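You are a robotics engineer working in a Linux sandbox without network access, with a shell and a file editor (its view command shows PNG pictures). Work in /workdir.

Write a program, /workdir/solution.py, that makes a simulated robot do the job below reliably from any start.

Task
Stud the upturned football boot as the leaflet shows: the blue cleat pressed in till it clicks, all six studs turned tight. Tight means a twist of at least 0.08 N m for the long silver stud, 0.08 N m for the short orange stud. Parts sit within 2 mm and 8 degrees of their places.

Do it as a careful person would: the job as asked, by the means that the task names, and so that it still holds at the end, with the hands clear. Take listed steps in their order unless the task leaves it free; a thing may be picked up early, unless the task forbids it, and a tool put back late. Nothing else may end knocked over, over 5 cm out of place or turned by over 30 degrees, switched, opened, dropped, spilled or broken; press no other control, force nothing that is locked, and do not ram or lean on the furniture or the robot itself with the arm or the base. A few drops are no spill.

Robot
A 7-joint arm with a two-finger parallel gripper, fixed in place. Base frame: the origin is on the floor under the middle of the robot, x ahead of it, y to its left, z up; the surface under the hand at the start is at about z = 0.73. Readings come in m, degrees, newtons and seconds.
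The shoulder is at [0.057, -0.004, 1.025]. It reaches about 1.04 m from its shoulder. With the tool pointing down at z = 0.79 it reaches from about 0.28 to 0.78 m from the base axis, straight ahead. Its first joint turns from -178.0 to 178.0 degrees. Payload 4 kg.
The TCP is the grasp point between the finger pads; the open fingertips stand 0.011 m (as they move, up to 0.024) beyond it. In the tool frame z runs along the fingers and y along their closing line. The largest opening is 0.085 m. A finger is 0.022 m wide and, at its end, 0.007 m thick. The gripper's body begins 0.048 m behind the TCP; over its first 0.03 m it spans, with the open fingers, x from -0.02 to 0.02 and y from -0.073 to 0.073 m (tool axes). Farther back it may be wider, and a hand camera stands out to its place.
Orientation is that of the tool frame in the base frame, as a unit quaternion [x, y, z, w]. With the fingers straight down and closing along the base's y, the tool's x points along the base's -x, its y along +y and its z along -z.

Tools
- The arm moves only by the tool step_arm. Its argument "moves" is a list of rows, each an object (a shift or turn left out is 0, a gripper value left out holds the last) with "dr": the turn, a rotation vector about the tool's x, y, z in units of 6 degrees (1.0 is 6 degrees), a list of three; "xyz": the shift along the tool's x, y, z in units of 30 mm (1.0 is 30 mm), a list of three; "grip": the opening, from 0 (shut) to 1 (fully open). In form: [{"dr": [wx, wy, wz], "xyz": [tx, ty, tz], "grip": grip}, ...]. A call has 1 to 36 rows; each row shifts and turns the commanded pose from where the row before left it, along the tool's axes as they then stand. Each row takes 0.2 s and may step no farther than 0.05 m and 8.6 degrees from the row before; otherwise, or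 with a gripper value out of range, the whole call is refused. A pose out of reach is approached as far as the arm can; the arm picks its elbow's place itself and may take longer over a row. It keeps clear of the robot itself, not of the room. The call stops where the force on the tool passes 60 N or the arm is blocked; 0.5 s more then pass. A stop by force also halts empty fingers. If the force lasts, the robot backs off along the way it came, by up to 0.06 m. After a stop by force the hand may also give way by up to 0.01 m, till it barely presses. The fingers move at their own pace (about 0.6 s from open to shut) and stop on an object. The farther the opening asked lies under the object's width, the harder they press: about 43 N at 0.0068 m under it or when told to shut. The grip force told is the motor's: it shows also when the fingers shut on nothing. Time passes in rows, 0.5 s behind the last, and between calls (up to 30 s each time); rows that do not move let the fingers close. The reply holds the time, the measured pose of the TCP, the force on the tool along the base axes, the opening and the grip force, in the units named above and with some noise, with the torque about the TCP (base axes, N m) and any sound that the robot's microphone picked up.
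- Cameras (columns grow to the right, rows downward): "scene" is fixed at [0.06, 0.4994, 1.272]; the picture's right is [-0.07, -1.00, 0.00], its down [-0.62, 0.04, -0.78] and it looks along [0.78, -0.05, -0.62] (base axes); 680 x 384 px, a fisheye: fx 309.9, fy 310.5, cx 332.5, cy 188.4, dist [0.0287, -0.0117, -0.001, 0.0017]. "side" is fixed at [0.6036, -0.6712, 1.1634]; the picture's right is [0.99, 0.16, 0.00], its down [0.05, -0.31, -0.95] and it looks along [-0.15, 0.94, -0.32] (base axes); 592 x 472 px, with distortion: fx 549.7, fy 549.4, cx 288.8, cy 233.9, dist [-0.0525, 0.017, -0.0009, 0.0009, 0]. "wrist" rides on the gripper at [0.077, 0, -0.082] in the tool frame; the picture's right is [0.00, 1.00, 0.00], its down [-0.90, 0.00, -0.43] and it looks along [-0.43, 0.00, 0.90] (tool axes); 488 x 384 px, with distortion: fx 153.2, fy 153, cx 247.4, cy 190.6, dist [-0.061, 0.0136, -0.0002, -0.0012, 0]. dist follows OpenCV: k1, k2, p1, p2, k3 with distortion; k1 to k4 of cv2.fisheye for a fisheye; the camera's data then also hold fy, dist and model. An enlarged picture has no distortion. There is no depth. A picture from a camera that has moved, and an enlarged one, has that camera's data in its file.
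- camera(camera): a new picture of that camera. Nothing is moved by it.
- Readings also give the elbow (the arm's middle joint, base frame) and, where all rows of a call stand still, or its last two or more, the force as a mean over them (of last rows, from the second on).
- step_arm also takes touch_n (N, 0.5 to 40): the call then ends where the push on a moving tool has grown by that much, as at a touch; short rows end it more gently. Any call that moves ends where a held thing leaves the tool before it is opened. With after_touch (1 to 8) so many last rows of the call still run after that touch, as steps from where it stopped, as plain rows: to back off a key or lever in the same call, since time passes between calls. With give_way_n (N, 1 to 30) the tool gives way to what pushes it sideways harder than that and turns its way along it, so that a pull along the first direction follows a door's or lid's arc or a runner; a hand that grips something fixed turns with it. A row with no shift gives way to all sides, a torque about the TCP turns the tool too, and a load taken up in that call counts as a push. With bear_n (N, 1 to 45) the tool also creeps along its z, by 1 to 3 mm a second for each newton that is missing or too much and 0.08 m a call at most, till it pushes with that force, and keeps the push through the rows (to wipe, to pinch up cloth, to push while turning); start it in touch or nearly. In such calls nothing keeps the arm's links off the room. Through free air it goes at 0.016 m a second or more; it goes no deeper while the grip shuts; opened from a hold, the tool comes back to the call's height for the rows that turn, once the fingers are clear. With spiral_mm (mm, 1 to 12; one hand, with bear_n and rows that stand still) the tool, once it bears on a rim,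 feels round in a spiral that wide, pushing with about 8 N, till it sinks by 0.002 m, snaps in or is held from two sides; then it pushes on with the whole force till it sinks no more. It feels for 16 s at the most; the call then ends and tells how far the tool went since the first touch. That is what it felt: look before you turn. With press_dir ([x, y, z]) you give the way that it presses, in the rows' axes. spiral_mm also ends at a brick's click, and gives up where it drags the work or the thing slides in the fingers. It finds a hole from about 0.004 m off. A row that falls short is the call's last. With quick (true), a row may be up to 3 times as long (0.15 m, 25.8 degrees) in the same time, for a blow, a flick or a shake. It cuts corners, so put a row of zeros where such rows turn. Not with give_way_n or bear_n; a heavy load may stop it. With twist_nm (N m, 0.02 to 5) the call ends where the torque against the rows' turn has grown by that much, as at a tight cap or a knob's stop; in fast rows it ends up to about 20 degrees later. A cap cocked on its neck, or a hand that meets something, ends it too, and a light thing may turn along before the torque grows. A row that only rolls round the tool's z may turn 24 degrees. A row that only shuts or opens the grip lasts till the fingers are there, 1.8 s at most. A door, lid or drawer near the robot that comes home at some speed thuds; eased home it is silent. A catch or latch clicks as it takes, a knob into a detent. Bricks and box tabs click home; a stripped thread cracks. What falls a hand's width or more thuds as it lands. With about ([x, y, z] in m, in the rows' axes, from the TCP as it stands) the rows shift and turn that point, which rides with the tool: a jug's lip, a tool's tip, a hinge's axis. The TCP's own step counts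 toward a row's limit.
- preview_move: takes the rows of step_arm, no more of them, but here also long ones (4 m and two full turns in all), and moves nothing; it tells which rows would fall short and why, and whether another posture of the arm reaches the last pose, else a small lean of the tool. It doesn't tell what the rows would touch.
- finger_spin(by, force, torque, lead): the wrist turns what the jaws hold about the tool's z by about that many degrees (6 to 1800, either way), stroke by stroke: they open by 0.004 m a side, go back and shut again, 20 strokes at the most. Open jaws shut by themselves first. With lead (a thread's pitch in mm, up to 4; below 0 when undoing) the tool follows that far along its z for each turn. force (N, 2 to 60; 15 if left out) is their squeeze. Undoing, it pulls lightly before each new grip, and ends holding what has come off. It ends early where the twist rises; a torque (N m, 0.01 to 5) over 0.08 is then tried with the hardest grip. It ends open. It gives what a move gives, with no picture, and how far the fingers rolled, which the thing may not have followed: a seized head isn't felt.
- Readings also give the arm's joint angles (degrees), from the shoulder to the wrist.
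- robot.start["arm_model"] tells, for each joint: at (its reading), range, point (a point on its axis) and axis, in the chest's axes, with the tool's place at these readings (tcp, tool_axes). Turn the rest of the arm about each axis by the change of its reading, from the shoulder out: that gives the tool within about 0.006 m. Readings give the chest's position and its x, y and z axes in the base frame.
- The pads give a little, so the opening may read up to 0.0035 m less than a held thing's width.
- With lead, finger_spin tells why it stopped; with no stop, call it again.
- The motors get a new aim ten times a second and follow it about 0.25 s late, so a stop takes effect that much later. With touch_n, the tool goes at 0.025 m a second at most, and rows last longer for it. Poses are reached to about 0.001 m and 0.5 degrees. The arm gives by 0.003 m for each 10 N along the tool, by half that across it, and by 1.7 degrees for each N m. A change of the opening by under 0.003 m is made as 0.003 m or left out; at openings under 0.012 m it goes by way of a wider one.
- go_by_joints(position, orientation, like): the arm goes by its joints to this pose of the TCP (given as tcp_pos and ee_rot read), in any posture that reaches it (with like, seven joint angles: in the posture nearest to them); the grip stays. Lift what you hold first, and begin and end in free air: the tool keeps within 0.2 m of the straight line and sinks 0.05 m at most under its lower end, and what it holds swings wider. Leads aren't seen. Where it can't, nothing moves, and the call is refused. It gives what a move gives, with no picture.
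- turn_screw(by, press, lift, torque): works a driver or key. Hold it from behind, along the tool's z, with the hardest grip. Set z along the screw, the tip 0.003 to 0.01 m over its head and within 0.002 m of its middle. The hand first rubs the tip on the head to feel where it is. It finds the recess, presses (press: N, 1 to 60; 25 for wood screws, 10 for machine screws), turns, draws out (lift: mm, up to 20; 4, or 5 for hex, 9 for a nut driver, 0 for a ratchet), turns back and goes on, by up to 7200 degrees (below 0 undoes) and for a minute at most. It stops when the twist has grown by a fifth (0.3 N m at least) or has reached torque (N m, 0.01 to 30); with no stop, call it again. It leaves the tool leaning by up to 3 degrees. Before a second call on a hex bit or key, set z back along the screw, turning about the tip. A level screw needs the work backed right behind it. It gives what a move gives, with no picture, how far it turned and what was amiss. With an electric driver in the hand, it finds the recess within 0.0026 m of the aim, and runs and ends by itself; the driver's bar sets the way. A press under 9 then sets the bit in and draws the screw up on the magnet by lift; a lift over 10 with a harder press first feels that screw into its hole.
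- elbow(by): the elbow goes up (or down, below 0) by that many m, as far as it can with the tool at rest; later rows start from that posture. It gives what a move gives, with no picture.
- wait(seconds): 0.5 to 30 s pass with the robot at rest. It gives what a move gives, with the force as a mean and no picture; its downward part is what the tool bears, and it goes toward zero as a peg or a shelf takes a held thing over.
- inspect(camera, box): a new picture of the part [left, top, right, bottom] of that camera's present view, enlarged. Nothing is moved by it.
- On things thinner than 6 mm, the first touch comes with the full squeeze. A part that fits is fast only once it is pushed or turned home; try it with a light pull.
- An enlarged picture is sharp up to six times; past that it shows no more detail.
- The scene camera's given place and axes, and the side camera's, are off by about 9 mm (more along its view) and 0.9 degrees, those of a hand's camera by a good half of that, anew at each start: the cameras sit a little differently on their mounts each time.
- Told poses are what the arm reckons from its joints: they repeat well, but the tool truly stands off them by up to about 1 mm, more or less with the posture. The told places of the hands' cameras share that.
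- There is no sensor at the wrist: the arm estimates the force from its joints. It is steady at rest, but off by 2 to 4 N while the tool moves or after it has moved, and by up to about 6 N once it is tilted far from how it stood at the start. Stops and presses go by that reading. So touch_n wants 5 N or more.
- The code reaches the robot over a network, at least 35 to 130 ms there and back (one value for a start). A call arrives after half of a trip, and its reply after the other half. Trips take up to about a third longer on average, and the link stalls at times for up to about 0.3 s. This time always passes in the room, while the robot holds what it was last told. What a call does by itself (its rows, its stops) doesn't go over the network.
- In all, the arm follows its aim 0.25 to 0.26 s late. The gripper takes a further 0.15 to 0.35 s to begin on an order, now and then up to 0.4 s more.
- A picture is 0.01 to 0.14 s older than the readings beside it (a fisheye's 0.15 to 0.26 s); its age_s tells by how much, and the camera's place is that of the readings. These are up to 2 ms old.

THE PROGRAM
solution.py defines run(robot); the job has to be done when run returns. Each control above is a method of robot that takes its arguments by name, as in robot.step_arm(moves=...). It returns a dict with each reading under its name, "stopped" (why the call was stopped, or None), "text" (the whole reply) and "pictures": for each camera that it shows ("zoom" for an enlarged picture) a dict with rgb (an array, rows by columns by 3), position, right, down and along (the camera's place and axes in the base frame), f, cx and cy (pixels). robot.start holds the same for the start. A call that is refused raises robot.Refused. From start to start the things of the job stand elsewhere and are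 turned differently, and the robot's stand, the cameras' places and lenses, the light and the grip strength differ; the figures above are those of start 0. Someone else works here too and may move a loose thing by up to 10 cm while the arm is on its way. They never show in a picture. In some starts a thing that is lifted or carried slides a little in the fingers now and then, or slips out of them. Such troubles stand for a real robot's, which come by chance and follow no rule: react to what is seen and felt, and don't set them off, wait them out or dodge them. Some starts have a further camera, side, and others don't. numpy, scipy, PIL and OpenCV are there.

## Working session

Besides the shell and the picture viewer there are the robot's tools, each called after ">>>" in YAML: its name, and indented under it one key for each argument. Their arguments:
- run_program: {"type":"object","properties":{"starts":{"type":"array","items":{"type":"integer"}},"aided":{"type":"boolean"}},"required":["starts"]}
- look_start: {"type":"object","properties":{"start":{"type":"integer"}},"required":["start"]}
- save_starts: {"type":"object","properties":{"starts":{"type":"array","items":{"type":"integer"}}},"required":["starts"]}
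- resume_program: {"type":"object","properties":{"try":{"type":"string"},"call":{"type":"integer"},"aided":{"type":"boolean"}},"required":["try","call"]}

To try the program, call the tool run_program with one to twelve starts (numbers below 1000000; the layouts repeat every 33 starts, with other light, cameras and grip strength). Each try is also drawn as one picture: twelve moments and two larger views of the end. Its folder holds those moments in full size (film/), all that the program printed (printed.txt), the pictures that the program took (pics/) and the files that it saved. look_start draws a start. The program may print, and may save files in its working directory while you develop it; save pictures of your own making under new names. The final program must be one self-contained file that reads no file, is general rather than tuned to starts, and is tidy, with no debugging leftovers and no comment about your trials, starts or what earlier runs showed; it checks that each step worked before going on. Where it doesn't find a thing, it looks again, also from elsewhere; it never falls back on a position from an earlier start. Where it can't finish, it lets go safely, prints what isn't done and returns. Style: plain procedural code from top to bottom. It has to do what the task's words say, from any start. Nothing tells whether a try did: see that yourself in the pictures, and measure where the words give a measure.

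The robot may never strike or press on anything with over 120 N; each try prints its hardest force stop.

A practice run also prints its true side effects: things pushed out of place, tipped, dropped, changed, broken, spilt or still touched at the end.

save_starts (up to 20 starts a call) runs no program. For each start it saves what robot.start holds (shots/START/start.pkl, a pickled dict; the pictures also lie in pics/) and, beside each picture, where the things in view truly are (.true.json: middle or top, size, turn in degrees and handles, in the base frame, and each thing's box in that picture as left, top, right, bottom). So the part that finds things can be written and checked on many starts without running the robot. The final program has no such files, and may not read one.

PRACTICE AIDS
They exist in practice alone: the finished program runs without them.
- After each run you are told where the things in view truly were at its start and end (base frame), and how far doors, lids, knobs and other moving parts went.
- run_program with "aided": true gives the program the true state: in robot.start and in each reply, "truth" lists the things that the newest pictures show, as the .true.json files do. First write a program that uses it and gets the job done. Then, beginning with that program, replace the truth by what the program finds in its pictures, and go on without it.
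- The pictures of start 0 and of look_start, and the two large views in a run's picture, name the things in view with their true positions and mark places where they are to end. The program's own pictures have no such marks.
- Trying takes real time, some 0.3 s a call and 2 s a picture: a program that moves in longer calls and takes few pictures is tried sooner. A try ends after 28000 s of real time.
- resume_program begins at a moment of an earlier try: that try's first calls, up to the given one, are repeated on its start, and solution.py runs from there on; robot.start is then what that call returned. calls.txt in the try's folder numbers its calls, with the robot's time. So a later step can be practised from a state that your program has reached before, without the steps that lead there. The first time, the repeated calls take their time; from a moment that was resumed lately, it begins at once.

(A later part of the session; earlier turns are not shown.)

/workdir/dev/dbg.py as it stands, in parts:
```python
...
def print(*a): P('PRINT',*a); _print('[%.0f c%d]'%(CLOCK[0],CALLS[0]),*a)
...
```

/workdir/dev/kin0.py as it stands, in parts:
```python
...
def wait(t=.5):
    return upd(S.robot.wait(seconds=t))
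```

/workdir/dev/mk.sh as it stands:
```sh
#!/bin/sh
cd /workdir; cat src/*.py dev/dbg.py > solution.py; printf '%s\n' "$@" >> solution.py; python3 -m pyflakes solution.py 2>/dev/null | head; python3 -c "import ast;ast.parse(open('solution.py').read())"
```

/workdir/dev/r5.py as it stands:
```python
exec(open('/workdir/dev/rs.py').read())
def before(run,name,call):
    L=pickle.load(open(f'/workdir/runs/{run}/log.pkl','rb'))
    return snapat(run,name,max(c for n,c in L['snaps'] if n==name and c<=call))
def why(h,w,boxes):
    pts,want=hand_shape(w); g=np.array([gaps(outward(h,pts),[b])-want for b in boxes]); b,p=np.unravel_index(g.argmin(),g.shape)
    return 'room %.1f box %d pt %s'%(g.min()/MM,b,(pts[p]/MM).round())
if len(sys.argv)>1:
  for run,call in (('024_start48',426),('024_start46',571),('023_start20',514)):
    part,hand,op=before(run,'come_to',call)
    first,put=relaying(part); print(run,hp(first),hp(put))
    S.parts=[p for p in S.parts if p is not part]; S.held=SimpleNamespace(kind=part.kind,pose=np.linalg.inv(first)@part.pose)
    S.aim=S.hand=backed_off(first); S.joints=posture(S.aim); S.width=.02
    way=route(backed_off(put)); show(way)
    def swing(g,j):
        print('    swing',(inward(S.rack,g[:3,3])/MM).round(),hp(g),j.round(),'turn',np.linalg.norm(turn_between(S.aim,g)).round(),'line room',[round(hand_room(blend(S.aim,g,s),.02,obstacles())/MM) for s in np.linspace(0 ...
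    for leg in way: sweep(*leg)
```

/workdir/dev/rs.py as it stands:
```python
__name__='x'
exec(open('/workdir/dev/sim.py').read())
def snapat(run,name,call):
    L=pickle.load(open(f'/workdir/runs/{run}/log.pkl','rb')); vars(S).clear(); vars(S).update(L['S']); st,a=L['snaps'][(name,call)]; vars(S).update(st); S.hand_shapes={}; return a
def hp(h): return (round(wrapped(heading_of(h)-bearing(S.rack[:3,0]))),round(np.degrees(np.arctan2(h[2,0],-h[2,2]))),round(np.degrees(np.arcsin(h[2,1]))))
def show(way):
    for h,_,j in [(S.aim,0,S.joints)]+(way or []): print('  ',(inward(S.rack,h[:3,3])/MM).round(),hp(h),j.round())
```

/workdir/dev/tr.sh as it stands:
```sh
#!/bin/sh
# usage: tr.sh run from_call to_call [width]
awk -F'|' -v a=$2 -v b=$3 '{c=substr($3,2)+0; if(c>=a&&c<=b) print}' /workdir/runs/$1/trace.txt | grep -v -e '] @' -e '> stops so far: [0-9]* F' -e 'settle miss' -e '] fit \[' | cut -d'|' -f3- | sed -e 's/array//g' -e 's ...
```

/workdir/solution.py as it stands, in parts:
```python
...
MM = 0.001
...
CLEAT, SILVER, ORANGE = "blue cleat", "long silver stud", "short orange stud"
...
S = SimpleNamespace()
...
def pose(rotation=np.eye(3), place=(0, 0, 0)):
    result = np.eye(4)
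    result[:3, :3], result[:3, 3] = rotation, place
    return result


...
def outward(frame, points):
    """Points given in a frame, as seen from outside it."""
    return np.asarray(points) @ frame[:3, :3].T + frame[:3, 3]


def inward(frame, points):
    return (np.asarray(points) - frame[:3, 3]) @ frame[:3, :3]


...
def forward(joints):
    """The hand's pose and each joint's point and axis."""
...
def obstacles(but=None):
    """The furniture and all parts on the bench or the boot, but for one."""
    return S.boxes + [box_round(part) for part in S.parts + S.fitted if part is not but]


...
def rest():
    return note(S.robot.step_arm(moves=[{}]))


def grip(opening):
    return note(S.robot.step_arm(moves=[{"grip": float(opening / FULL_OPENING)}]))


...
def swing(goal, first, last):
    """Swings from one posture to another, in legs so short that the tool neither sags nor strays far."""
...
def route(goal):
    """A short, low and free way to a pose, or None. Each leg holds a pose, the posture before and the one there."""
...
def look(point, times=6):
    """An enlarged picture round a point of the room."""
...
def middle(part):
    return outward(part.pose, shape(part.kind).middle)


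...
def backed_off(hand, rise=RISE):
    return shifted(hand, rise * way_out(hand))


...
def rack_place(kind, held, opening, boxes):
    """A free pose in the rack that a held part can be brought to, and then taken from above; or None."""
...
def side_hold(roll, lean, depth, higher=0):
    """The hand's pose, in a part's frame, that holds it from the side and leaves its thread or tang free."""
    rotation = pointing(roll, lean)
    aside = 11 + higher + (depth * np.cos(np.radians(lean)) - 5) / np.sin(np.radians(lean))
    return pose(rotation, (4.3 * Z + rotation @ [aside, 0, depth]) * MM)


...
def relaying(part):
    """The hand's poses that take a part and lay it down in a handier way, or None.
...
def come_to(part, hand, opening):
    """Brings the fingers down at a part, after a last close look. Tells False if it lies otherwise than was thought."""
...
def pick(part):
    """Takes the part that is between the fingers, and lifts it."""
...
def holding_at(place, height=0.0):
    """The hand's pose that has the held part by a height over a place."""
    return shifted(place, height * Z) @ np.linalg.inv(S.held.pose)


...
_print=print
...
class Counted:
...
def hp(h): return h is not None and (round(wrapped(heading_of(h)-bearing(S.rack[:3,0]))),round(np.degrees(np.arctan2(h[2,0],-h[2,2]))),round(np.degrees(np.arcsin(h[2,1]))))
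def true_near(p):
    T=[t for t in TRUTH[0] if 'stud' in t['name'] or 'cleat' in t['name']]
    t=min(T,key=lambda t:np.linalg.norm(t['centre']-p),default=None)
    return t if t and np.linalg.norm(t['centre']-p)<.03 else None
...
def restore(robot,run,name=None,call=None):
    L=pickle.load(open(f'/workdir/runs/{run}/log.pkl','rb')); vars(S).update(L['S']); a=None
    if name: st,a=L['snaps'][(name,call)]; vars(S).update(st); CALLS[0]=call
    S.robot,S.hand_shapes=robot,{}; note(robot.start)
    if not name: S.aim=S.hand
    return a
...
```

>>> resume_program:
  try: "025_start26"
  call: 86
  aided: true

```text
start 26: the program ran to its end; ended at 146 s after 5 calls; force stops 0; side effects: none; picture: runs/026_start26/film.png
truly, at the start (base frame, m): blue centre cleat middle [0.654, -0.017, 0.736], turned 176.0 degrees; long silver stud middle [0.468, 0.038, 0.738], turned 121.0 degrees; long silver stud middle [0.526, 0.086, 0.738], turned 69.0 degrees; short orange stud middle [0.583, 0.048, 0.738], turned -148.0 degrees; short orange stud middle [0.396, 0.125, 0.738], turned 84.0 degrees; short orange stud middle [0.369, 0.17, 0.738], turned 104.0 degrees; short orange stud middle [0.623, -0.135, 0.738], turned -29.0 degrees; boot leaflet middle [0.387, 0.384, 0.863], turned -50.0 degrees
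truly, at the end (base frame, m): blue centre cleat middle [0.704, -0.206, 0.736], turned -100.0 degrees; long silver stud middle [0.468, 0.038, 0.738], turned 121.0 degrees; long silver stud middle [0.526, 0.086, 0.738], turned 69.0 degrees; short orange stud middle [0.583, 0.048, 0.738], turned -148.0 degrees; short orange stud middle [0.396, 0.125, 0.738], turned 84.0 degrees; short orange stud middle [0.369, 0.17, 0.738], turned 104.0 degrees; short orange stud middle [0.623, -0.135, 0.738], turned -29.0 degrees; black heel tip middle [0.771, -0.162, 0.745], turned 45.0 degrees; black heel tip middle [0.818, -0.115, 0.745], turned 45.0 degrees; worn heel tip middle [0.863, -0.237, 0.87], turned 45.0 degrees; worn heel tip middle [0.937, -0.311, 0.87], turned 45.0 degrees; yellow tray middle [1.057, -0.4, 0.744], turned -45.0 degrees
142.9 [224.  -2.  23.] (-94, -8, -14) 0.0209 31.4 [-12.04  -0.29  -1.19]
144.7 [258. -13.  37.] (-68, 0, -27) 0.0209 32.1 [-12.    -0.61  -1.39]
the arm was stopped on its way: the held thing left the tool; the commanded pose is now the measured one
[267.82 -10.99  48.52] (-51, 7, -32)
```

```bash
cd /workdir; cat > /tmp/x.py <<'EOF'
def run(robot):
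    if robot.start['time_s']<300:
        part,hand,op=restore(robot,'025_start26','come_to',76); S.robot=Counted(robot)
        S.parts=[p for p in S.parts if np.linalg.norm(middle(p)-middle(part))>.001]; S.held=SimpleNamespace(kind=part.kind,pose=np.linalg.inv(hand)@part.pose); S.aim=S.hand
        pl=rack_place(part.kind,S.held.pose,.026,obstacles()); way=route(holding_at(pl,.026))
    else:
        part,hand,op=restore(robot,'025_start19','come_to',454); S.robot=Counted(robot); part=min(S.parts,key=lambda p:np.linalg.norm(middle(p)-middle(part)))
        first,put=relaying(part)
        S.parts=[p for p in S.parts if p is not part]; S.held=SimpleNamespace(kind=part.kind,pose=np.linalg.inv(hand)@part.pose); S.aim=S.hand
        way=route(backed_off(put))
    if LIGHT: grip(S.width-.0015); rest()
    look(S.hand[:3,3]); t=true_near(S.hand[:3,3]); _print(S.width,S.squeeze,t and inward(S.hand,t['centre'])/MM)
    for g,a,b in way:
        J=np.linspace(a,b,N+1)
        for j0,j1 in zip(J,J[1:]):
            try: swing(forward(j1)[0],j0,j1)
            except RuntimeError as e:
                _print(CLOCK[0],e,S.width); _print(inward(S.rack,outward(S.hand,middle(S.held)))/MM,hp(S.hand)); S.robot.wait(seconds=2)
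                for c in ('scene','wrist'):
                    S.robot.camera(camera=c)
                    _print([(t['name'][:7],(inward(S.rack,t['centre'])/MM).round().tolist()) for t in TRUTH[0] if part.kind[:4] in t['name']])
                return
            _print(CLOCK[0],(inward(S.rack,S.hand[:3,3])/MM).round(),hp(S.hand),S.width,S.squeeze)
EOF
sh dev/mk.sh "LIGHT,N=1,1"; cat /tmp/x.py >> solution.py
```

```text
(no output)
```

>>> resume_program:
  try: "025_start26"
  call: 86
  aided: true

```text
start 26: the program ran to its end; ended at 153 s after 6 calls; force stops 0; side effects: fb cleat is still touched; picture: runs/027_start26/film.png
truly, at the start (base frame, m): blue centre cleat middle [0.654, -0.017, 0.736], turned 176.0 degrees; long silver stud middle [0.468, 0.038, 0.738], turned 121.0 degrees; long silver stud middle [0.526, 0.086, 0.738], turned 69.0 degrees; short orange stud middle [0.583, 0.048, 0.738], turned -148.0 degrees; short orange stud middle [0.396, 0.125, 0.738], turned 84.0 degrees; short orange stud middle [0.369, 0.17, 0.738], turned 104.0 degrees; short orange stud middle [0.623, -0.135, 0.738], turned -29.0 degrees; boot leaflet middle [0.387, 0.384, 0.863], turned -50.0 degrees
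truly, at the end (base frame, m): blue centre cleat middle [0.637, -0.089, 0.774], turned 135.0 degrees; long silver stud middle [0.468, 0.038, 0.738], turned 121.0 degrees; long silver stud middle [0.526, 0.086, 0.738], turned 69.0 degrees; short orange stud middle [0.583, 0.048, 0.738], turned -148.0 degrees; short orange stud middle [0.396, 0.125, 0.738], turned 84.0 degrees; short orange stud middle [0.369, 0.17, 0.738], turned 104.0 degrees; short orange stud middle [0.623, -0.135, 0.738], turned -29.0 degrees; black heel tip middle [0.771, -0.162, 0.745], turned 45.0 degrees; black heel tip middle [0.818, -0.115, 0.745], turned 45.0 degrees; worn heel tip middle [0.863, -0.237, 0.87], turned 45.0 degrees; worn heel tip middle [0.937, -0.311, 0.87], turned 45.0 degrees
0.0209 17.9 [-12.17   0.19  -1.12]
149.9 [147.  80. 159.] (51, 60, -18) 0.0209 18.3
152.8 [138.   3.  39.] (90, 82, 0) 0.0209 17.9
```

>>> resume_program:
  try: "025_start19"
  call: 462
  aided: true

```text
start 19: the program ran to its end; ended at 882 s after 6 calls; force stops 0; side effects: none; picture: runs/028_start19/film.png
truly, at the start (base frame, m): blue centre cleat middle [0.586, 0.254, 0.736], turned -55.0 degrees; long silver stud middle [0.395, 0.391, 0.738], turned -48.0 degrees; long silver stud middle [0.455, 0.253, 0.738], turned 56.0 degrees; short orange stud middle [0.467, 0.348, 0.738], turned 25.0 degrees; short orange stud middle [0.506, 0.517, 0.738], turned 30.0 degrees; short orange stud middle [0.518, 0.476, 0.738], turned 5.0 degrees; short orange stud middle [0.392, 0.487, 0.738], turned 130.0 degrees; worn heel tip middle [0.493, 0.022, 0.87], turned 0.0 degrees; worn heel tip middle [0.493, -0.082, 0.87], turned 0.0 degrees; black heel tip middle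 [0.481, 0.14, 0.745], turned 0.0 degrees; black heel tip middle [0.547, 0.14, 0.745], turned 0.0 degrees; yellow tray middle [0.515, -0.23, 0.744], turned -90.0 degrees
truly, at the end (base frame, m): blue centre cleat middle [0.594, 0.367, 0.866], turned 90.0 degrees; long silver stud middle [0.616, 0.518, 0.874], turned 160.0 degrees; long silver stud middle [0.573, 0.518, 0.874], turned 100.0 degrees; short orange stud middle [0.467, 0.348, 0.738], turned 25.0 degrees; short orange stud middle [0.506, 0.517, 0.738], turned 30.0 degrees; short orange stud middle [0.471, 0.462, 0.739], turned 162.0 degrees; short orange stud middle [0.625, 0.398, 0.872], turned 40.0 degrees; black heel tip middle [0.481, 0.14, 0.745], turned 0.0 degrees; black heel tip middle [0.547, 0.14, 0.745], turned 0.0 degrees; worn heel tip middle [0.493, 0.022, 0.87], turned 0.0 degrees; worn heel tip middle [0.493, -0.082, 0.87], turned 0.0 degrees
0.0167 0.1 None
877.0 [ 68.  30. 104.] (175, -8, 2) 0.0167 0.0
880.9 [186.  45.  64.] (80, -24, 0) 0.0167 0.1
881.9 [186.  45.  25.] (80, -24, 0) 0.0167 0.1
```

```bash
cd /workdir; sed -i 's/if LIGHT: grip(S.width-.0015); rest()/grip(LIGHT); rest()/' /tmp/x.py; sh dev/mk.sh "LIGHT,N=0,1"; cat /tmp/x.py >> solution.py
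```

```text
(no output)
```

>>> resume_program:
  try: "025_start26"
  call: 86
  aided: true

```text
start 26: the program ran to its end; ended at 154 s after 6 calls; force stops 0; side effects: fb cleat is still touched; picture: runs/029_start26/film.png
truly, at the start (base frame, m): blue centre cleat middle [0.654, -0.017, 0.736], turned 176.0 degrees; long silver stud middle [0.468, 0.038, 0.738], turned 121.0 degrees; long silver stud middle [0.526, 0.086, 0.738], turned 69.0 degrees; short orange stud middle [0.583, 0.048, 0.738], turned -148.0 degrees; short orange stud middle [0.396, 0.125, 0.738], turned 84.0 degrees; short orange stud middle [0.369, 0.17, 0.738], turned 104.0 degrees; short orange stud middle [0.623, -0.135, 0.738], turned -29.0 degrees; boot leaflet middle [0.387, 0.384, 0.863], turned -50.0 degrees
truly, at the end (base frame, m): blue centre cleat middle [0.637, -0.089, 0.774], turned 135.0 degrees; long silver stud middle [0.468, 0.038, 0.738], turned 121.0 degrees; long silver stud middle [0.526, 0.086, 0.738], turned 69.0 degrees; short orange stud middle [0.583, 0.048, 0.738], turned -148.0 degrees; short orange stud middle [0.396, 0.125, 0.738], turned 84.0 degrees; short orange stud middle [0.369, 0.17, 0.738], turned 104.0 degrees; short orange stud middle [0.623, -0.135, 0.738], turned -29.0 degrees; black heel tip middle [0.771, -0.162, 0.745], turned 45.0 degrees; black heel tip middle [0.818, -0.115, 0.745], turned 45.0 degrees; worn heel tip middle [0.863, -0.237, 0.87], turned 45.0 degrees; worn heel tip middle [0.937, -0.311, 0.87], turned 45.0 degrees
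0.0209 31.5 [-12.17   0.19  -1.12]
150.7 [147.  80. 159.] (51, 60, -18) 0.0209 31.9
153.6 [138.   3.  39.] (90, 82, 0) 0.0209 31.5
```

>>> resume_program:
  try: "025_start19"
  call: 462
  aided: true

```text
start 19: the program ran to its end; ended at 879 s after 6 calls; force stops 0; side effects: fb stud4 is still touched; picture: runs/030_start19/film.png
truly, at the start (base frame, m): blue centre cleat middle [0.586, 0.254, 0.736], turned -55.0 degrees; long silver stud middle [0.395, 0.391, 0.738], turned -48.0 degrees; long silver stud middle [0.455, 0.253, 0.738], turned 56.0 degrees; short orange stud middle [0.467, 0.348, 0.738], turned 25.0 degrees; short orange stud middle [0.506, 0.517, 0.738], turned 30.0 degrees; short orange stud middle [0.518, 0.476, 0.738], turned 5.0 degrees; short orange stud middle [0.392, 0.487, 0.738], turned 130.0 degrees; worn heel tip middle [0.493, 0.022, 0.87], turned 0.0 degrees; worn heel tip middle [0.493, -0.082, 0.87], turned 0.0 degrees; black heel tip middle [0.481, 0.14, 0.745], turned 0.0 degrees; black heel tip middle [0.547, 0.14, 0.745], turned 0.0 degrees; yellow tray middle [0.515, -0.23, 0.744], turned -90.0 degrees
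truly, at the end (base frame, m): blue centre cleat middle [0.594, 0.367, 0.866], turned 90.0 degrees; long silver stud middle [0.616, 0.518, 0.874], turned 160.0 degrees; long silver stud middle [0.573, 0.518, 0.874], turned 100.0 degrees; short orange stud middle [0.467, 0.348, 0.738], turned 25.0 degrees; short orange stud middle [0.506, 0.517, 0.738], turned 30.0 degrees; short orange stud middle [0.483, 0.238, 0.772], turned -104.0 degrees; short orange stud middle [0.625, 0.398, 0.872], turned 40.0 degrees; black heel tip middle [0.481, 0.14, 0.745], turned 0.0 degrees; black heel tip middle [0.547, 0.14, 0.745], turned 0.0 degrees; worn heel tip middle [0.493, 0.022, 0.87], turned 0.0 degrees; worn heel tip middle [0.493, -0.082, 0.87], turned 0.0 degrees
0.0185 44.4 [ 0.32 -0.62 -2.67]
874.4 [ 67.  30. 104.] (175, -9, 2) 0.0185 44.7
878.3 [186.  45.  64.] (80, -24, 0) 0.0185 44.5
879.3 [186.  45.  25.] (80, -24, 0) 0.0185 45.1
```

```bash
cd /workdir; sed -i 's/    for g,a,b in way:/    for g,a,b in (way+[(g,b,a) for g,a,b in way[::-1]])*10:/; s/^            _print(CLOCK\[0\],(inward(S.rack,S.hand.*/    look(S.hand[:3,3]); t=true_near(S.hand[:3,3]); _print(CLOCK[0],S.width,S.squeeze,t and inward(S.hand,t["centre"])\/MM)/' /tmp/x.py; sh dev/mk.sh "LIGHT,N=0,1"; cat /tmp/x.py >> solution.py; tail -8 solution.py
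```

```text
            try: swing(forward(j1)[0],j0,j1)
            except RuntimeError as e:
                _print(CLOCK[0],e,S.width); _print(inward(S.rack,outward(S.hand,middle(S.held)))/MM,hp(S.hand)); S.robot.wait(seconds=2)
                for c in ('scene','wrist'):
                    S.robot.camera(camera=c)
                    _print([(t['name'][:7],(inward(S.rack,t['centre'])/MM).round().tolist()) for t in TRUTH[0] if part.kind[:4] in t['name']])
                return
    look(S.hand[:3,3]); t=true_near(S.hand[:3,3]); _print(CLOCK[0],S.width,S.squeeze,t and inward(S.hand,t["centre"])/MM)
```

>>> resume_program:
  try: "025_start26"
  call: 86
  aided: true

```text
start 26: the program ran to its end; ended at 176 s after 16 calls; force stops 0; side effects: none; picture: runs/031_start26/film.png
truly, at the start (base frame, m): blue centre cleat middle [0.654, -0.017, 0.736], turned 176.0 degrees; long silver stud middle [0.468, 0.038, 0.738], turned 121.0 degrees; long silver stud middle [0.526, 0.086, 0.738], turned 69.0 degrees; short orange stud middle [0.583, 0.048, 0.738], turned -148.0 degrees; short orange stud middle [0.396, 0.125, 0.738], turned 84.0 degrees; short orange stud middle [0.369, 0.17, 0.738], turned 104.0 degrees; short orange stud middle [0.623, -0.135, 0.738], turned -29.0 degrees; boot leaflet middle [0.387, 0.384, 0.863], turned -50.0 degrees
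truly, at the end (base frame, m): blue centre cleat middle [0.7, -0.045, 0.739], turned 119.0 degrees; long silver stud middle [0.468, 0.038, 0.738], turned 121.0 degrees; long silver stud middle [0.526, 0.086, 0.738], turned 69.0 degrees; short orange stud middle [0.583, 0.048, 0.738], turned -148.0 degrees; short orange stud middle [0.396, 0.125, 0.738], turned 84.0 degrees; short orange stud middle [0.369, 0.17, 0.738], turned 104.0 degrees; short orange stud middle [0.623, -0.135, 0.738], turned -29.0 degrees; black heel tip middle [0.771, -0.162, 0.745], turned 45.0 degrees; black heel tip middle [0.818, -0.115, 0.745], turned 45.0 degrees; worn heel tip middle [0.863, -0.237, 0.87], turned 45.0 degrees; worn heel tip middle [0.937, -0.311, 0.87], turned 45.0 degrees
0.0209 31.5 [-12.17   0.19  -1.12]
173.3 the arm was stopped on its way: the held thing left the tool; the commanded pose is now the measured one 0.0
[152.19  18.42  42.62] (86, 80, -2)
[('blue ce', [152.0, 77.0, -7.0])]
[('blue ce', [152.0, 77.0, -7.0])]
```

>>> resume_program:
  try: "025_start19"
  call: 462
  aided: true

```text
start 19: the program ran to its end; ended at 877 s after 7 calls; force stops 0; side effects: none; picture: runs/032_start19/film.png
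truly, at the start (base frame, m): blue centre cleat middle [0.586, 0.254, 0.736], turned -55.0 degrees; long silver stud middle [0.395, 0.391, 0.738], turned -48.0 degrees; long silver stud middle [0.455, 0.253, 0.738], turned 56.0 degrees; short orange stud middle [0.467, 0.348, 0.738], turned 25.0 degrees; short orange stud middle [0.506, 0.517, 0.738], turned 30.0 degrees; short orange stud middle [0.518, 0.476, 0.738], turned 5.0 degrees; short orange stud middle [0.392, 0.487, 0.738], turned 130.0 degrees; worn heel tip middle [0.493, 0.022, 0.87], turned 0.0 degrees; worn heel tip middle [0.493, -0.082, 0.87], turned 0.0 degrees; black heel tip middle [0.481, 0.14, 0.745], turned 0.0 degrees; black heel tip middle [0.547, 0.14, 0.745], turned 0.0 degrees; yellow tray middle [0.515, -0.23, 0.744], turned -90.0 degrees
truly, at the end (base frame, m): blue centre cleat middle [0.594, 0.367, 0.866], turned 90.0 degrees; long silver stud middle [0.616, 0.518, 0.874], turned 160.0 degrees; long silver stud middle [0.573, 0.518, 0.874], turned 100.0 degrees; short orange stud middle [0.467, 0.348, 0.738], turned 23.0 degrees; short orange stud middle [0.506, 0.517, 0.738], turned 30.0 degrees; short orange stud middle [0.469, 0.325, 0.738], turned -34.0 degrees; short orange stud middle [0.625, 0.398, 0.872], turned 40.0 degrees; black heel tip middle [0.481, 0.14, 0.745], turned 0.0 degrees; black heel tip middle [0.547, 0.14, 0.745], turned 0.0 degrees; boot leaflet middle [0.59, 0.803, 0.863], turned -86.0 degrees; worn heel tip middle [0.493, 0.022, 0.87], turned 0.0 degrees
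0.0185 44.4 [ 0.32 -0.62 -2.67]
873.8 the arm was stopped on its way: the held thing left the tool; the commanded pose is now the measured one 0.0
[-18.45  76.02  41.66] (-105, -21, 1)
[('short o', [77.0, 31.0, -8.0]), ('short o', [-92.0, 69.0, -8.0]), ('short o', [100.0, 33.0, -8.0]), ('short o', [26.0, 189.0, 126.0])]
[('short o', [77.0, 31.0, -8.0]), ('short o', [-92.0, 69.0, -8.0]), ('short o', [100.0, 33.0, -8.0]), ('short o', [26.0, 189.0, 126.0])]
```

```bash
cd /workdir; sed -i 's/    grip(LIGHT); rest()/    grip(.0185 if part.kind==CLEAT else .0150); rest(); slide(backed_off(S.aim),.006)/' /tmp/x.py; sh dev/mk.sh "LIGHT,N=0,1"; cat /tmp/x.py >> solution.py; grep -n "grip(.0185" solution.py
```

```text
1663:    grip(.0185 if part.kind==CLEAT else .0150); rest(); slide(backed_off(S.aim),.006)
```

>>> resume_program:
  try: "025_start26"
  call: 82
  aided: true

```text
start 26: the program crashed; ended at 138 s after 4 calls; force stops 0; side effects: fb cleat is still touched; picture: runs/033_start26/film.png
truly, at the start (base frame, m): blue centre cleat middle [0.654, -0.017, 0.736], turned 176.0 degrees; long silver stud middle [0.468, 0.038, 0.738], turned 121.0 degrees; long silver stud middle [0.526, 0.086, 0.738], turned 69.0 degrees; short orange stud middle [0.583, 0.048, 0.738], turned -148.0 degrees; short orange stud middle [0.396, 0.125, 0.738], turned 84.0 degrees; short orange stud middle [0.369, 0.17, 0.738], turned 104.0 degrees; short orange stud middle [0.623, -0.135, 0.738], turned -29.0 degrees; boot leaflet middle [0.387, 0.384, 0.863], turned -50.0 degrees
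truly, at the end (base frame, m): blue centre cleat middle [0.691, -0.092, 0.771], turned -70.0 degrees; long silver stud middle [0.468, 0.038, 0.738], turned 121.0 degrees; long silver stud middle [0.526, 0.086, 0.738], turned 69.0 degrees; short orange stud middle [0.583, 0.048, 0.738], turned -148.0 degrees; short orange stud middle [0.396, 0.125, 0.738], turned 84.0 degrees; short orange stud middle [0.369, 0.17, 0.738], turned 104.0 degrees; short orange stud middle [0.623, -0.135, 0.738], turned -29.0 degrees; black heel tip middle [0.771, -0.162, 0.745], turned 45.0 degrees; black heel tip middle [0.818, -0.115, 0.745], turned 45.0 degrees; worn heel tip middle [0.863, -0.237, 0.87], turned 45.0 degrees; worn heel tip middle [0.937, -0.311, 0.87], turned 45.0 degrees
0.0209 18.0 [-12.17   0.2   -1.39]
Traceback (most recent call last):
  File "solution.py", line 1665, in run
    for g,a,b in (way+[(g,b,a) for g,a,b in way[::-1]])*10:
                                            ~~~^^^^^^
TypeError: 'NoneType' object is not subscriptable
```

>>> resume_program:
  try: "025_start19"
  call: 460
  aided: true

```text
start 19: the program crashed; ended at 871 s after 4 calls; force stops 0; side effects: fb stud4 is still touched; picture: runs/034_start19/film.png
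truly, at the start (base frame, m): blue centre cleat middle [0.586, 0.254, 0.736], turned -55.0 degrees; long silver stud middle [0.395, 0.391, 0.738], turned -48.0 degrees; long silver stud middle [0.455, 0.253, 0.738], turned 56.0 degrees; short orange stud middle [0.467, 0.348, 0.738], turned 25.0 degrees; short orange stud middle [0.506, 0.517, 0.738], turned 30.0 degrees; short orange stud middle [0.518, 0.476, 0.738], turned 5.0 degrees; short orange stud middle [0.392, 0.487, 0.738], turned 130.0 degrees; worn heel tip middle [0.493, 0.022, 0.87], turned 0.0 degrees; worn heel tip middle [0.493, -0.082, 0.87], turned 0.0 degrees; black heel tip middle [0.481, 0.14, 0.745], turned 0.0 degrees; black heel tip middle [0.547, 0.14, 0.745], turned 0.0 degrees; yellow tray middle [0.515, -0.23, 0.744], turned -90.0 degrees
truly, at the end (base frame, m): blue centre cleat middle [0.594, 0.367, 0.866], turned 90.0 degrees; long silver stud middle [0.616, 0.518, 0.874], turned 160.0 degrees; long silver stud middle [0.573, 0.518, 0.874], turned 100.0 degrees; short orange stud middle [0.467, 0.348, 0.738], turned 25.0 degrees; short orange stud middle [0.506, 0.517, 0.738], turned 30.0 degrees; short orange stud middle [0.51, 0.476, 0.773], turned -104.0 degrees; short orange stud middle [0.625, 0.398, 0.872], turned 40.0 degrees; boot leaflet middle [0.59, 0.803, 0.863], turned -86.0 degrees; black heel tip middle [0.481, 0.14, 0.745], turned 0.0 degrees; black heel tip middle [0.547, 0.14, 0.745], turned 0.0 degrees
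0.0185 17.1 [ 0.83 -0.04 -2.13]
Traceback (most recent call last):
  File "solution.py", line 1665, in run
    for g,a,b in (way+[(g,b,a) for g,a,b in way[::-1]])*10:
                                            ~~~^^^^^^
TypeError: 'NoneType' object is not subscriptable
```

```bash
cd /workdir; sed -i '/    grip(.0185 if part/d; s/; S.aim=S.hand$/; S.aim=S.hand; grip(.0185 if part.kind==CLEAT else .0150); slide(backed_off(hand),.006)/' /tmp/x.py; sh dev/mk.sh "LIGHT,N=0,1"; cat /tmp/x.py >> solution.py; grep -c "grip(.0185" solution.py
```

```text
2
```

>>> resume_program:
  try: "025_start26"
  call: 82
  aided: true

```text
start 26: the program ran to its end; ended at 179 s after 17 calls; force stops 0; side effects: none; picture: runs/035_start26/film.png
truly, at the start (base frame, m): blue centre cleat middle [0.654, -0.017, 0.736], turned 176.0 degrees; long silver stud middle [0.468, 0.038, 0.738], turned 121.0 degrees; long silver stud middle [0.526, 0.086, 0.738], turned 69.0 degrees; short orange stud middle [0.583, 0.048, 0.738], turned -148.0 degrees; short orange stud middle [0.396, 0.125, 0.738], turned 84.0 degrees; short orange stud middle [0.369, 0.17, 0.738], turned 104.0 degrees; short orange stud middle [0.623, -0.135, 0.738], turned -29.0 degrees; boot leaflet middle [0.387, 0.384, 0.863], turned -50.0 degrees
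truly, at the end (base frame, m): blue centre cleat middle [0.666, -0.023, 0.739], turned 110.0 degrees; long silver stud middle [0.468, 0.038, 0.738], turned 121.0 degrees; long silver stud middle [0.526, 0.086, 0.738], turned 69.0 degrees; short orange stud middle [0.583, 0.048, 0.738], turned -148.0 degrees; short orange stud middle [0.396, 0.125, 0.738], turned 84.0 degrees; short orange stud middle [0.369, 0.17, 0.738], turned 104.0 degrees; short orange stud middle [0.623, -0.135, 0.738], turned -29.0 degrees; black heel tip middle [0.771, -0.162, 0.745], turned 45.0 degrees; black heel tip middle [0.818, -0.115, 0.745], turned 45.0 degrees; worn heel tip middle [0.863, -0.237, 0.87], turned 45.0 degrees; worn heel tip middle [0.937, -0.311, 0.87], turned 45.0 degrees
0.0209 17.6 [-12.08   0.18  -1.48]
175.9 the arm was stopped on its way: the held thing left the tool; the commanded pose is now the measured one 0.018
[147.23  74.05 147.45] (50, 59, -19)
[('blue ce', [112.0, 68.0, -7.0])]
[('blue ce', [112.0, 68.0, -7.0])]
```

>>> resume_program:
  try: "025_start19"
  call: 460
  aided: true

```text
start 19: the program ran to its end; ended at 878 s after 7 calls; force stops 0; side effects: none; picture: runs/036_start19/film.png
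truly, at the start (base frame, m): blue centre cleat middle [0.586, 0.254, 0.736], turned -55.0 degrees; long silver stud middle [0.395, 0.391, 0.738], turned -48.0 degrees; long silver stud middle [0.455, 0.253, 0.738], turned 56.0 degrees; short orange stud middle [0.467, 0.348, 0.738], turned 25.0 degrees; short orange stud middle [0.506, 0.517, 0.738], turned 30.0 degrees; short orange stud middle [0.518, 0.476, 0.738], turned 5.0 degrees; short orange stud middle [0.392, 0.487, 0.738], turned 130.0 degrees; worn heel tip middle [0.493, 0.022, 0.87], turned 0.0 degrees; worn heel tip middle [0.493, -0.082, 0.87], turned 0.0 degrees; black heel tip middle [0.481, 0.14, 0.745], turned 0.0 degrees; black heel tip middle [0.547, 0.14, 0.745], turned 0.0 degrees; yellow tray middle [0.515, -0.23, 0.744], turned -90.0 degrees
truly, at the end (base frame, m): blue centre cleat middle [0.594, 0.367, 0.866], turned 90.0 degrees; long silver stud middle [0.616, 0.518, 0.874], turned 160.0 degrees; long silver stud middle [0.573, 0.518, 0.874], turned 100.0 degrees; short orange stud middle [0.467, 0.348, 0.738], turned 25.0 degrees; short orange stud middle [0.506, 0.517, 0.738], turned 30.0 degrees; short orange stud middle [0.573, 0.327, 0.752], turned -110.0 degrees; short orange stud middle [0.625, 0.398, 0.872], turned 40.0 degrees; black heel tip middle [0.481, 0.14, 0.745], turned 0.0 degrees; black heel tip middle [0.547, 0.14, 0.745], turned 0.0 degrees; worn heel tip middle [0.493, 0.022, 0.87], turned 0.0 degrees; worn heel tip middle [0.493, -0.082, 0.87], turned 0.0 degrees
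0.0185 17.0 [ 0.1   0.01 -1.94]
874.9 the arm was stopped on its way: the held thing left the tool; the commanded pose is now the measured one 0.0147
[61.05 37.77 97.02] (-176, -10, 2)
[('short o', [77.0, 31.0, -8.0]), ('short o', [-92.0, 69.0, -8.0]), ('short o', [97.0, 137.0, 6.0]), ('short o', [26.0, 189.0, 126.0])]
[('short o', [77.0, 31.0, -8.0]), ('short o', [-92.0, 69.0, -8.0]), ('short o', [97.0, 137.0, 6.0]), ('short o', [26.0, 189.0, 126.0])]
```

```bash
cd /workdir; cat > /tmp/x.py <<'EOF'
def run(robot):
    if robot.start['time_s']<300:
        part,hand,op=restore(robot,'025_start26','come_to',76); S.robot=Counted(robot); S.aim=S.hand
        deep=min((part.pose@side_hold(r,90,4.5) for r in range(0,360,90)),key=lambda h:np.abs(h-hand).max())
    else:
        part,hand,op=restore(robot,'025_start19','come_to',454); S.robot=Counted(robot); S.aim=S.hand
        deep=hand@pose(place=[-.0065,0,.003]); other=hand@pose(place=[.0065,0,.003]); deep=max(deep,other,key=lambda h:h[2,3])
    part=min(S.parts,key=lambda p:np.linalg.norm(middle(p)-middle(part))); held=np.linalg.inv(hand)@part.pose
    if part.kind!=CLEAT: first,put=relaying(part)
    come_to(part,deep,op); pick(part); real=S.held.pose; S.held.pose=held
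    way=route(holding_at(rack_place(part.kind,S.held.pose,.026,obstacles()),.026) if part.kind==CLEAT else backed_off(put)); S.held.pose=real
    look(S.hand[:3,3]); t=true_near(S.hand[:3,3]); _print(CLOCK[0],S.width,S.squeeze,t and inward(S.hand,t['centre'])/MM)
    for g,a,b in (way+[(g,b,a) for g,a,b in way[::-1]])*10:
            try: swing(forward(b)[0],a,b)
            except RuntimeError as e:
                _print(CLOCK[0],e,S.width); _print(inward(S.rack,outward(S.hand,middle(S.held)))/MM,hp(S.hand)); S.robot.wait(seconds=2)
                for c in ('scene','wrist'):
                    S.robot.camera(camera=c)
                    _print([(t['name'][:7],(inward(S.rack,t['centre'])/MM).round().tolist()) for t in TRUTH[0] if part.kind[:4] in t['name']])
                return
    look(S.hand[:3,3]); t=true_near(S.hand[:3,3]); _print(CLOCK[0],S.width,S.squeeze,t and inward(S.hand,t["centre"])/MM)
EOF
sh dev/mk.sh; cat /tmp/x.py >> solution.py
```

```text
(no output)
```

>>> resume_program:
  try: "025_start26"
  call: 80
  aided: true

```text
start 26: the program ran to its end; ended at 171 s after 21 calls; force stops 0; side effects: none; picture: runs/037_start26/film.png
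truly, at the start (base frame, m): blue centre cleat middle [0.654, -0.017, 0.736], turned 176.0 degrees; long silver stud middle [0.468, 0.038, 0.738], turned 121.0 degrees; long silver stud middle [0.526, 0.086, 0.738], turned 69.0 degrees; short orange stud middle [0.583, 0.048, 0.738], turned -148.0 degrees; short orange stud middle [0.396, 0.125, 0.738], turned 84.0 degrees; short orange stud middle [0.369, 0.17, 0.738], turned 104.0 degrees; short orange stud middle [0.623, -0.135, 0.738], turned -29.0 degrees; boot leaflet middle [0.387, 0.384, 0.863], turned -50.0 degrees
truly, at the end (base frame, m): blue centre cleat middle [0.649, -0.127, 0.74], turned -156.0 degrees; long silver stud middle [0.468, 0.038, 0.738], turned 121.0 degrees; long silver stud middle [0.526, 0.086, 0.738], turned 69.0 degrees; short orange stud middle [0.583, 0.048, 0.738], turned -148.0 degrees; short orange stud middle [0.396, 0.125, 0.738], turned 84.0 degrees; short orange stud middle [0.369, 0.17, 0.738], turned 104.0 degrees; short orange stud middle [0.623, -0.135, 0.738], turned -29.0 degrees; black heel tip middle [0.771, -0.162, 0.745], turned 45.0 degrees; black heel tip middle [0.818, -0.115, 0.745], turned 45.0 degrees; worn heel tip middle [0.863, -0.237, 0.87], turned 45.0 degrees; worn heel tip middle [0.937, -0.311, 0.87], turned 45.0 degrees
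137.6 0.0209 32.2 [-8.52  0.02 -3.5 ]
167.8 the arm was stopped on its way: the held thing left the tool; the commanded pose is now the measured one 0.0
[190.57  16.66  21.32] (-103, 2, -9)
[('blue ce', [174.0, -17.0, -6.0])]
[('blue ce', [174.0, -17.0, -6.0])]
```

>>> resume_program:
  try: "025_start19"
  call: 458
  aided: true

```text
start 19: the program ran to its end; ended at 1057 s after 70 calls; force stops 0; side effects: fb stud4 is still touched; picture: runs/038_start19/film.png
truly, at the start (base frame, m): blue centre cleat middle [0.586, 0.254, 0.736], turned -55.0 degrees; long silver stud middle [0.395, 0.391, 0.738], turned -48.0 degrees; long silver stud middle [0.455, 0.253, 0.738], turned 56.0 degrees; short orange stud middle [0.467, 0.348, 0.738], turned 25.0 degrees; short orange stud middle [0.506, 0.517, 0.738], turned 30.0 degrees; short orange stud middle [0.518, 0.476, 0.738], turned 5.0 degrees; short orange stud middle [0.392, 0.487, 0.738], turned 130.0 degrees; worn heel tip middle [0.493, 0.022, 0.87], turned 0.0 degrees; worn heel tip middle [0.493, -0.082, 0.87], turned 0.0 degrees; black heel tip middle [0.481, 0.14, 0.745], turned 0.0 degrees; black heel tip middle [0.547, 0.14, 0.745], turned 0.0 degrees; yellow tray middle [0.515, -0.23, 0.744], turned -90.0 degrees
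truly, at the end (base frame, m): blue centre cleat middle [0.594, 0.367, 0.866], turned 90.0 degrees; long silver stud middle [0.616, 0.518, 0.874], turned 160.0 degrees; long silver stud middle [0.573, 0.518, 0.874], turned 100.0 degrees; short orange stud middle [0.467, 0.348, 0.738], turned 25.0 degrees; short orange stud middle [0.506, 0.517, 0.738], turned 30.0 degrees; short orange stud middle [0.509, 0.476, 0.778], turned -89.0 degrees; short orange stud middle [0.625, 0.398, 0.872], turned 40.0 degrees; boot leaflet middle [0.59, 0.803, 0.863], turned -86.0 degrees; black heel tip middle [0.481, 0.14, 0.745], turned 0.0 degrees; black heel tip middle [0.547, 0.14, 0.745], turned 0.0 degrees
871.7 0.0185 45.0 [ 6.17  0.12 -5.06]
1056.6 0.0156 44.9 [  6.45  -0.2  -10.97]
```

```bash
cd /workdir; sh dev/tr.sh 025_start21 56 215 190 | grep -v 'None TRUE None' | head -70; echo; sh dev/tr.sh 025_start29 528 540 200; echo; sh dev/tr.sh 025_start30 505 520 250; echo; sh dev/tr.sh 025_start23 165 177 250
```

```text
c57|v39] identify silver [197. -42. -8.] s(198.9,-46.6,-8.0)t90b127/1.02 TRUE ('silver', ([-0.6 , -0.54, 0.09]), 90)
c58|v40] survey c(15.4,79.1,-10.2)t90b87/1.45 o(-44.9,-35.8,-8.0)t90b85/1.09 o(-32.5,89.4,-8.0)t90b-31/1.06 o(79.5,61.4,-8.0)t90b-25/1.03 s(198.9,-46.6,-8.0)t90b127/1.02 o(-119.0,34.9,-8.0)t
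c58|v40] move relay c(15.4,79.1,-10.2)t90b87/1.45 (38, 40, 0) (85, 40, 0) [219.68 20.22 -7.43]
c62|v41] identify cleat [ 15. 79. -10.] c(14.9,78.6,-10.2)t90b87/1.39 TRUE ('centre', ([-0.98, 0.08, -0.09]), 90)
c65|v41] PRINT Setback: the fingers missed the blue cleat.
c73|v42] leaflet 0.66 [-155.79 72.84 -14.09]
c75|v44] identify orange [-117. 31. -8.] o(-119.0,34.6,-8.0)t90b-67/1.01 TRUE ('orange', ([-0.7 , -0.14, 0.09]), 90)
c76|v45] identify cleat [46. 87. -8.] None TRUE ('centre', None, 56)
c77|v46] identify orange [-32. 89. -8.] o(-32.7,89.2,-8.0)t90b-30/1.04 TRUE ('orange', ([-0.1 , 0.26, 0.09]), 90)
c79|v48] identify orange [-44. -33. -8.] o(-45.0,-36.1,-8.0)t90b85/1.07 TRUE ('orange', ([-0.5 , -0.44, 0.09]), 90)
c81|v50] identify orange [81. 59. -8.] o(79.4,61.1,-8.0)t90b-25/1.03 TRUE ('orange', ([-0.8 , 0.16, 0.09]), 90)
c82|v51] identify silver [184. 40. -8.] s(186.4,40.5,-8.0)t90b-165/0.95 TRUE ('silver', ([-0.8 , -0.14, 0.09]), 90)
c84|v53] identify silver [197. -42. -8.] s(198.8,-46.8,-8.0)t90b126/1.03 TRUE ('silver', ([-0.8 , -0.64, 0.09]), 90)
c91|v58] identify cleat [40. 85. -8.] None TRUE ('centre', None, 56)
c95|v60] identify cleat [45. 87. -8.] None TRUE ('centre', None, 56)
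c98|v63] identify silver [60. 97. -8.] None TRUE ('centre', None, 56)
c102|v65] identify cleat [47. 87. -8.] None TRUE ('centre', None, 56)
c111|v72] identify silver [-56. 99. -8.] None TRUE ('orange', None, 90)
c127|v84] identify orange [ 49. 97. 127.] o(79.5,61.1,-8.0)t90b-25/1.10 TRUE None
c134|v89] identify silver [67. 98. 0.] None TRUE ('centre', None, 56)
c175|v111] identify orange [-635. 2. -8.] o(-640.4,0.7,-8.0)t90b-114/0.79 TRUE None
c179|v115] survey o(-45.0,-36.1,-8.0)t90b85/1.07 o(-32.7,89.2,-8.0)t90b-30/1.04 s(198.8,-46.8,-8.0)t90b126/1.03 o(79.4,61.1,-8.0)t90b-25/1.03 o(-119.0,34.6,-8.0)t90b-67/1.01 s(186.4,40.5,-8.
c179|v115] PRINT Setback: no loose blue cleat was found.
c188|v116] leaflet 0.65 [-155.79 72.84 -14.09]
c190|v118] identify orange [-118. 32. -8.] o(-119.2,35.1,-8.0)t90b-67/1.00 TRUE ('orange', ([-0.5 , 0.36, 0.09]), 90)
c191|v119] identify cleat [46. 87. -8.] c(47.2,84.6,-6.2)t59b147/1.04 TRUE ('centre', ([ 0.1 , 0.56, -0.06]), 56)
c192|v120] identify orange [-31. 89. -8.] o(-32.8,89.7,-8.0)t90b-31/1.04 TRUE ('orange', ([0.2 , 0.76, 0.09]), 90)
c193|v121] identify orange [-44. -33. -8.] o(-45.2,-35.7,-8.0)t90b85/1.08 TRUE ('orange', ([-0.3 , -0.04, 0.09]), 90)
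c195|v123] identify orange [81. 60. -8.] o(79.2,61.5,-8.0)t90b-25/1.00 TRUE ('orange', ([-0.6 , 0.56, 0.09]), 90)
c197|v125] identify silver [183. 41. -8.] s(186.3,40.9,-8.0)t90b-164/0.94 TRUE ('silver', ([-0.6 , 0.16, 0.09]), 90)
c200|v128] identify silver [196. -41. -8.] s(198.8,-46.5,-8.0)t90b127/1.03 TRUE ('silver', ([-0.6 , -0.34, 0.09]), 90)
c200|v128] survey o(-45.2,-35.7,-8.0)t90b85/1.08 o(-32.8,89.7,-8.0)t90b-31/1.04 c(47.2,84.6,-6.2)t59b147/1.04 s(198.8,-46.5,-8.0)t90b127/1.03 o(79.2,61.5,-8.0)t90b-25/1.00 o(-119.2,35.1,-8.0
c200|v128] move relay c(47.2,84.6,-6.2)t59b147/1.04 (-112, -24, 0) (121, 51, 0) [143.66 62.7 -8.67]
c204|v129] identify cleat [47. 85. -6.] c(47.1,84.1,-6.2)t59b146/1.05 TRUE ('centre', ([-0.39, 0.26, -0.06]), 56)
c210|v129] pick None w19.3

c531|v130] identify orange [148. 34. -8.] o(146.2,36.9,-8.0)t90b136/1.49 TRUE ('orange', ([ 0.7 , -0.01, -0.11]), 90)
c531|v130] move relay o(146.2,36.9,-8.0)t90b136/1.08 (56, 0, 0) (-180, 0, 0) [177.09 38.79 -14.5 ]
c535|v131] identify orange [146. 37. -8.] o(146.7,36.1,-8.0)t90b136/1.65 TRUE ('orange', ([ 0.5 , -0.91, -0.11]), 90)
c537|v131] > stopped in row 7: the force on the tool changed by as much as was asked; the commanded pose now lies on the row's line, as far along as the tool got F [1.9, -0.2, 1.9]
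c537|v131] PRINT Setback: the fingers met something on their way down.

c505|v148] identify silver [-40. -67. -8.] None TRUE None
c506|v149] identify silver [-139. -67. -8.] None TRUE None
c507|v150] identify silver [102. 101. -8.] None TRUE None
c507|v150] survey o(-174.8,16.4,-8.0)t90b-157/1.03 o(75.2,49.1,-8.0)t90b-121/0.99
c507|v150] move take o(75.2,49.1,-8.0)t90b-121/0.99 (-122, -8, 0) False False
c511|v151] identify orange [75. 49. -8.] o(75.9,47.4,-8.0)t90b-122/1.48 TRUE ('orange', ([-1.53, 0.6 , 0.09]), 90)
c515|v151] pick None w16.3
c517|v152] held w16.3 prior [-5.69 0. -1.26] a82 fit [-5.94 -0.09 -3.05] a82 0.73 free [-5.9 0.44 -2.85] a79 0.72 TRUE (([-7.48, -0.24, -1.95]), 90, 90)
c517|v152] PRINT Setback: the short orange stud sits askew in the fingers.

c168|v75] pick None w18.4
c170|v76] held w18.4 prior [-3.25 -0. -6.1 ] a90 fit [-3.4 -0.09 -6.23] a90 1.19 free [-3.48 -0.1 -6.3 ] a91 1.20 TRUE (([-3.25, -0.87, -6.09]), 90, 90)
c175|v77] held w16.0 prior [-3.4 -0. -6.23] a90 fit [-3.41 0.21 -9.63] a90 1.00 free [-3.42 0.18 -9.72] a92 1.03 TRUE (([-3.78, -0.28, -9.66]), 3, 0)
c175|v77] PRINT Setback: the long silver stud has slid too far in the fingers.
```

```bash
cd /workdir; export OMP_NUM_THREADS=1; cat > dev/r7.py <<'EOF'
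exec(open('/workdir/dev/r5.py').read())
for run,c in (('025_start23',175),('025_start23',412),('025_start25',167),('025_start25',364),('025_start19',341)):
    before(run,'stand_in_rack',c)
    pl=rack_place(S.held.kind,S.held.pose,S.width+.005,obstacles()); print(run,inward(S.rack,pl[:3,3])/MM,hp(holding_at(pl)),why(holding_at(pl,.004),S.width,obstacles()))
    S.held.pose[2,3]-=.0036; print('   ',why(holding_at(pl,.004),.016,obstacles()),len(S.boxes))
    pl=rack_place(S.held.kind,S.held.pose,.021,obstacles()); print('   ',pl is not None and (inward(S.rack,pl[:3,3])/MM,hp(holding_at(pl))))
EOF
python3 dev/r7.py; grep -h 'held w' runs/025*/trace.txt | grep -v 'a-\?0 fit' | python3 -c "
import sys,re,numpy as np,collections
num=lambda s:np.array([float(x) for x in re.findall(r'-?\d+\.?\d*',s)])
D=collections.defaultdict(list)
for l in sys.stdin:
    m=re.search(r'held w(\S+) prior (\[.*?\]) a(\S+) .*TRUE \(array\((\[.*?\])\), (\d+)',l)
    if m and int(m[5])>60: D[(m[3],float(m[1])>20)].append(round(-num(m[4])[2],1))
for k,v in D.items(): print(k,sorted(map(float,v)))
"
```

```text
025_start23 [46. -0.  0.] (90, 90, 0) room 1.3 box 1 pt [-11.  23. -18.]
    room 1.3 box 1 pt [-11.  22. -18.] 17
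    (array([46., -0.,  0.]), (75, 90, 0))
025_start23 [46. -0.  0.] (90, 90, 0) room 1.7 box 1 pt [-11.  23. -18.]
    room 1.7 box 1 pt [-11.  22. -25.] 17
    (array([46., -0.,  0.]), (75, 90, 0))
025_start25 [0. 0. 0.] (90, 90, 0) room 1.6 box 1 pt [-11. -23. -18.]
    room 1.6 box 1 pt [-11. -22. -25.] 17
    (array([0., 0., 0.]), (90, 90, 0))
025_start25 [46. -0.  0.] (75, 90, 0) room 1.6 box 1 pt [-11. -23. -25.]
    room 1.6 box 1 pt [-11. -22. -32.] 17
    (array([46., -0.,  0.]), (75, 90, 0))
025_start19 [46.  0.  0.] (75, 90, 0) room 2.0 box 1 pt [-11.  23. -18.]
    room 2.0 box 1 pt [-11.  22. -18.] 17
    (array([46.,  0.,  0.]), (75, 90, 0))
('90', True) [3.9, 4.0, 4.2, 4.2, 4.5]
('90', False) [4.6, 5.2, 5.3, 5.3, 5.4, 5.4, 5.5, 5.6, 5.6, 5.6, 5.6, 5.6, 5.7, 5.8, 5.9, 5.9, 5.9, 5.9, 5.9, 5.9, 5.9, 5.9, 6.0, 6.0, 6.0, 6.0, 6.0, 6.0, 6.0, 6.0, 6.0, 6.0, 6.1, 6.1, 6.1, 6.1, 6.1, 6.1, 6.1, 6.1, 6.1, 6.2, 6.2, 6.3, 6.3, 6.3, 6.3, 6.3, 6.3, 6.3, 6.4, 6.4, 6.4, 6.4, 6.5, 6.5, 6.5, 6.5, 6.6, 6.7, 6.7, 6.8, 6.9, 7.4]
('82', True) [1.0, 1.1, 1.4, 1.7, 1.8, 2.0, 2.7]
('82', False) [2.0, 3.4, 3.5, 4.4, 4.6, 4.6, 5.0]
```

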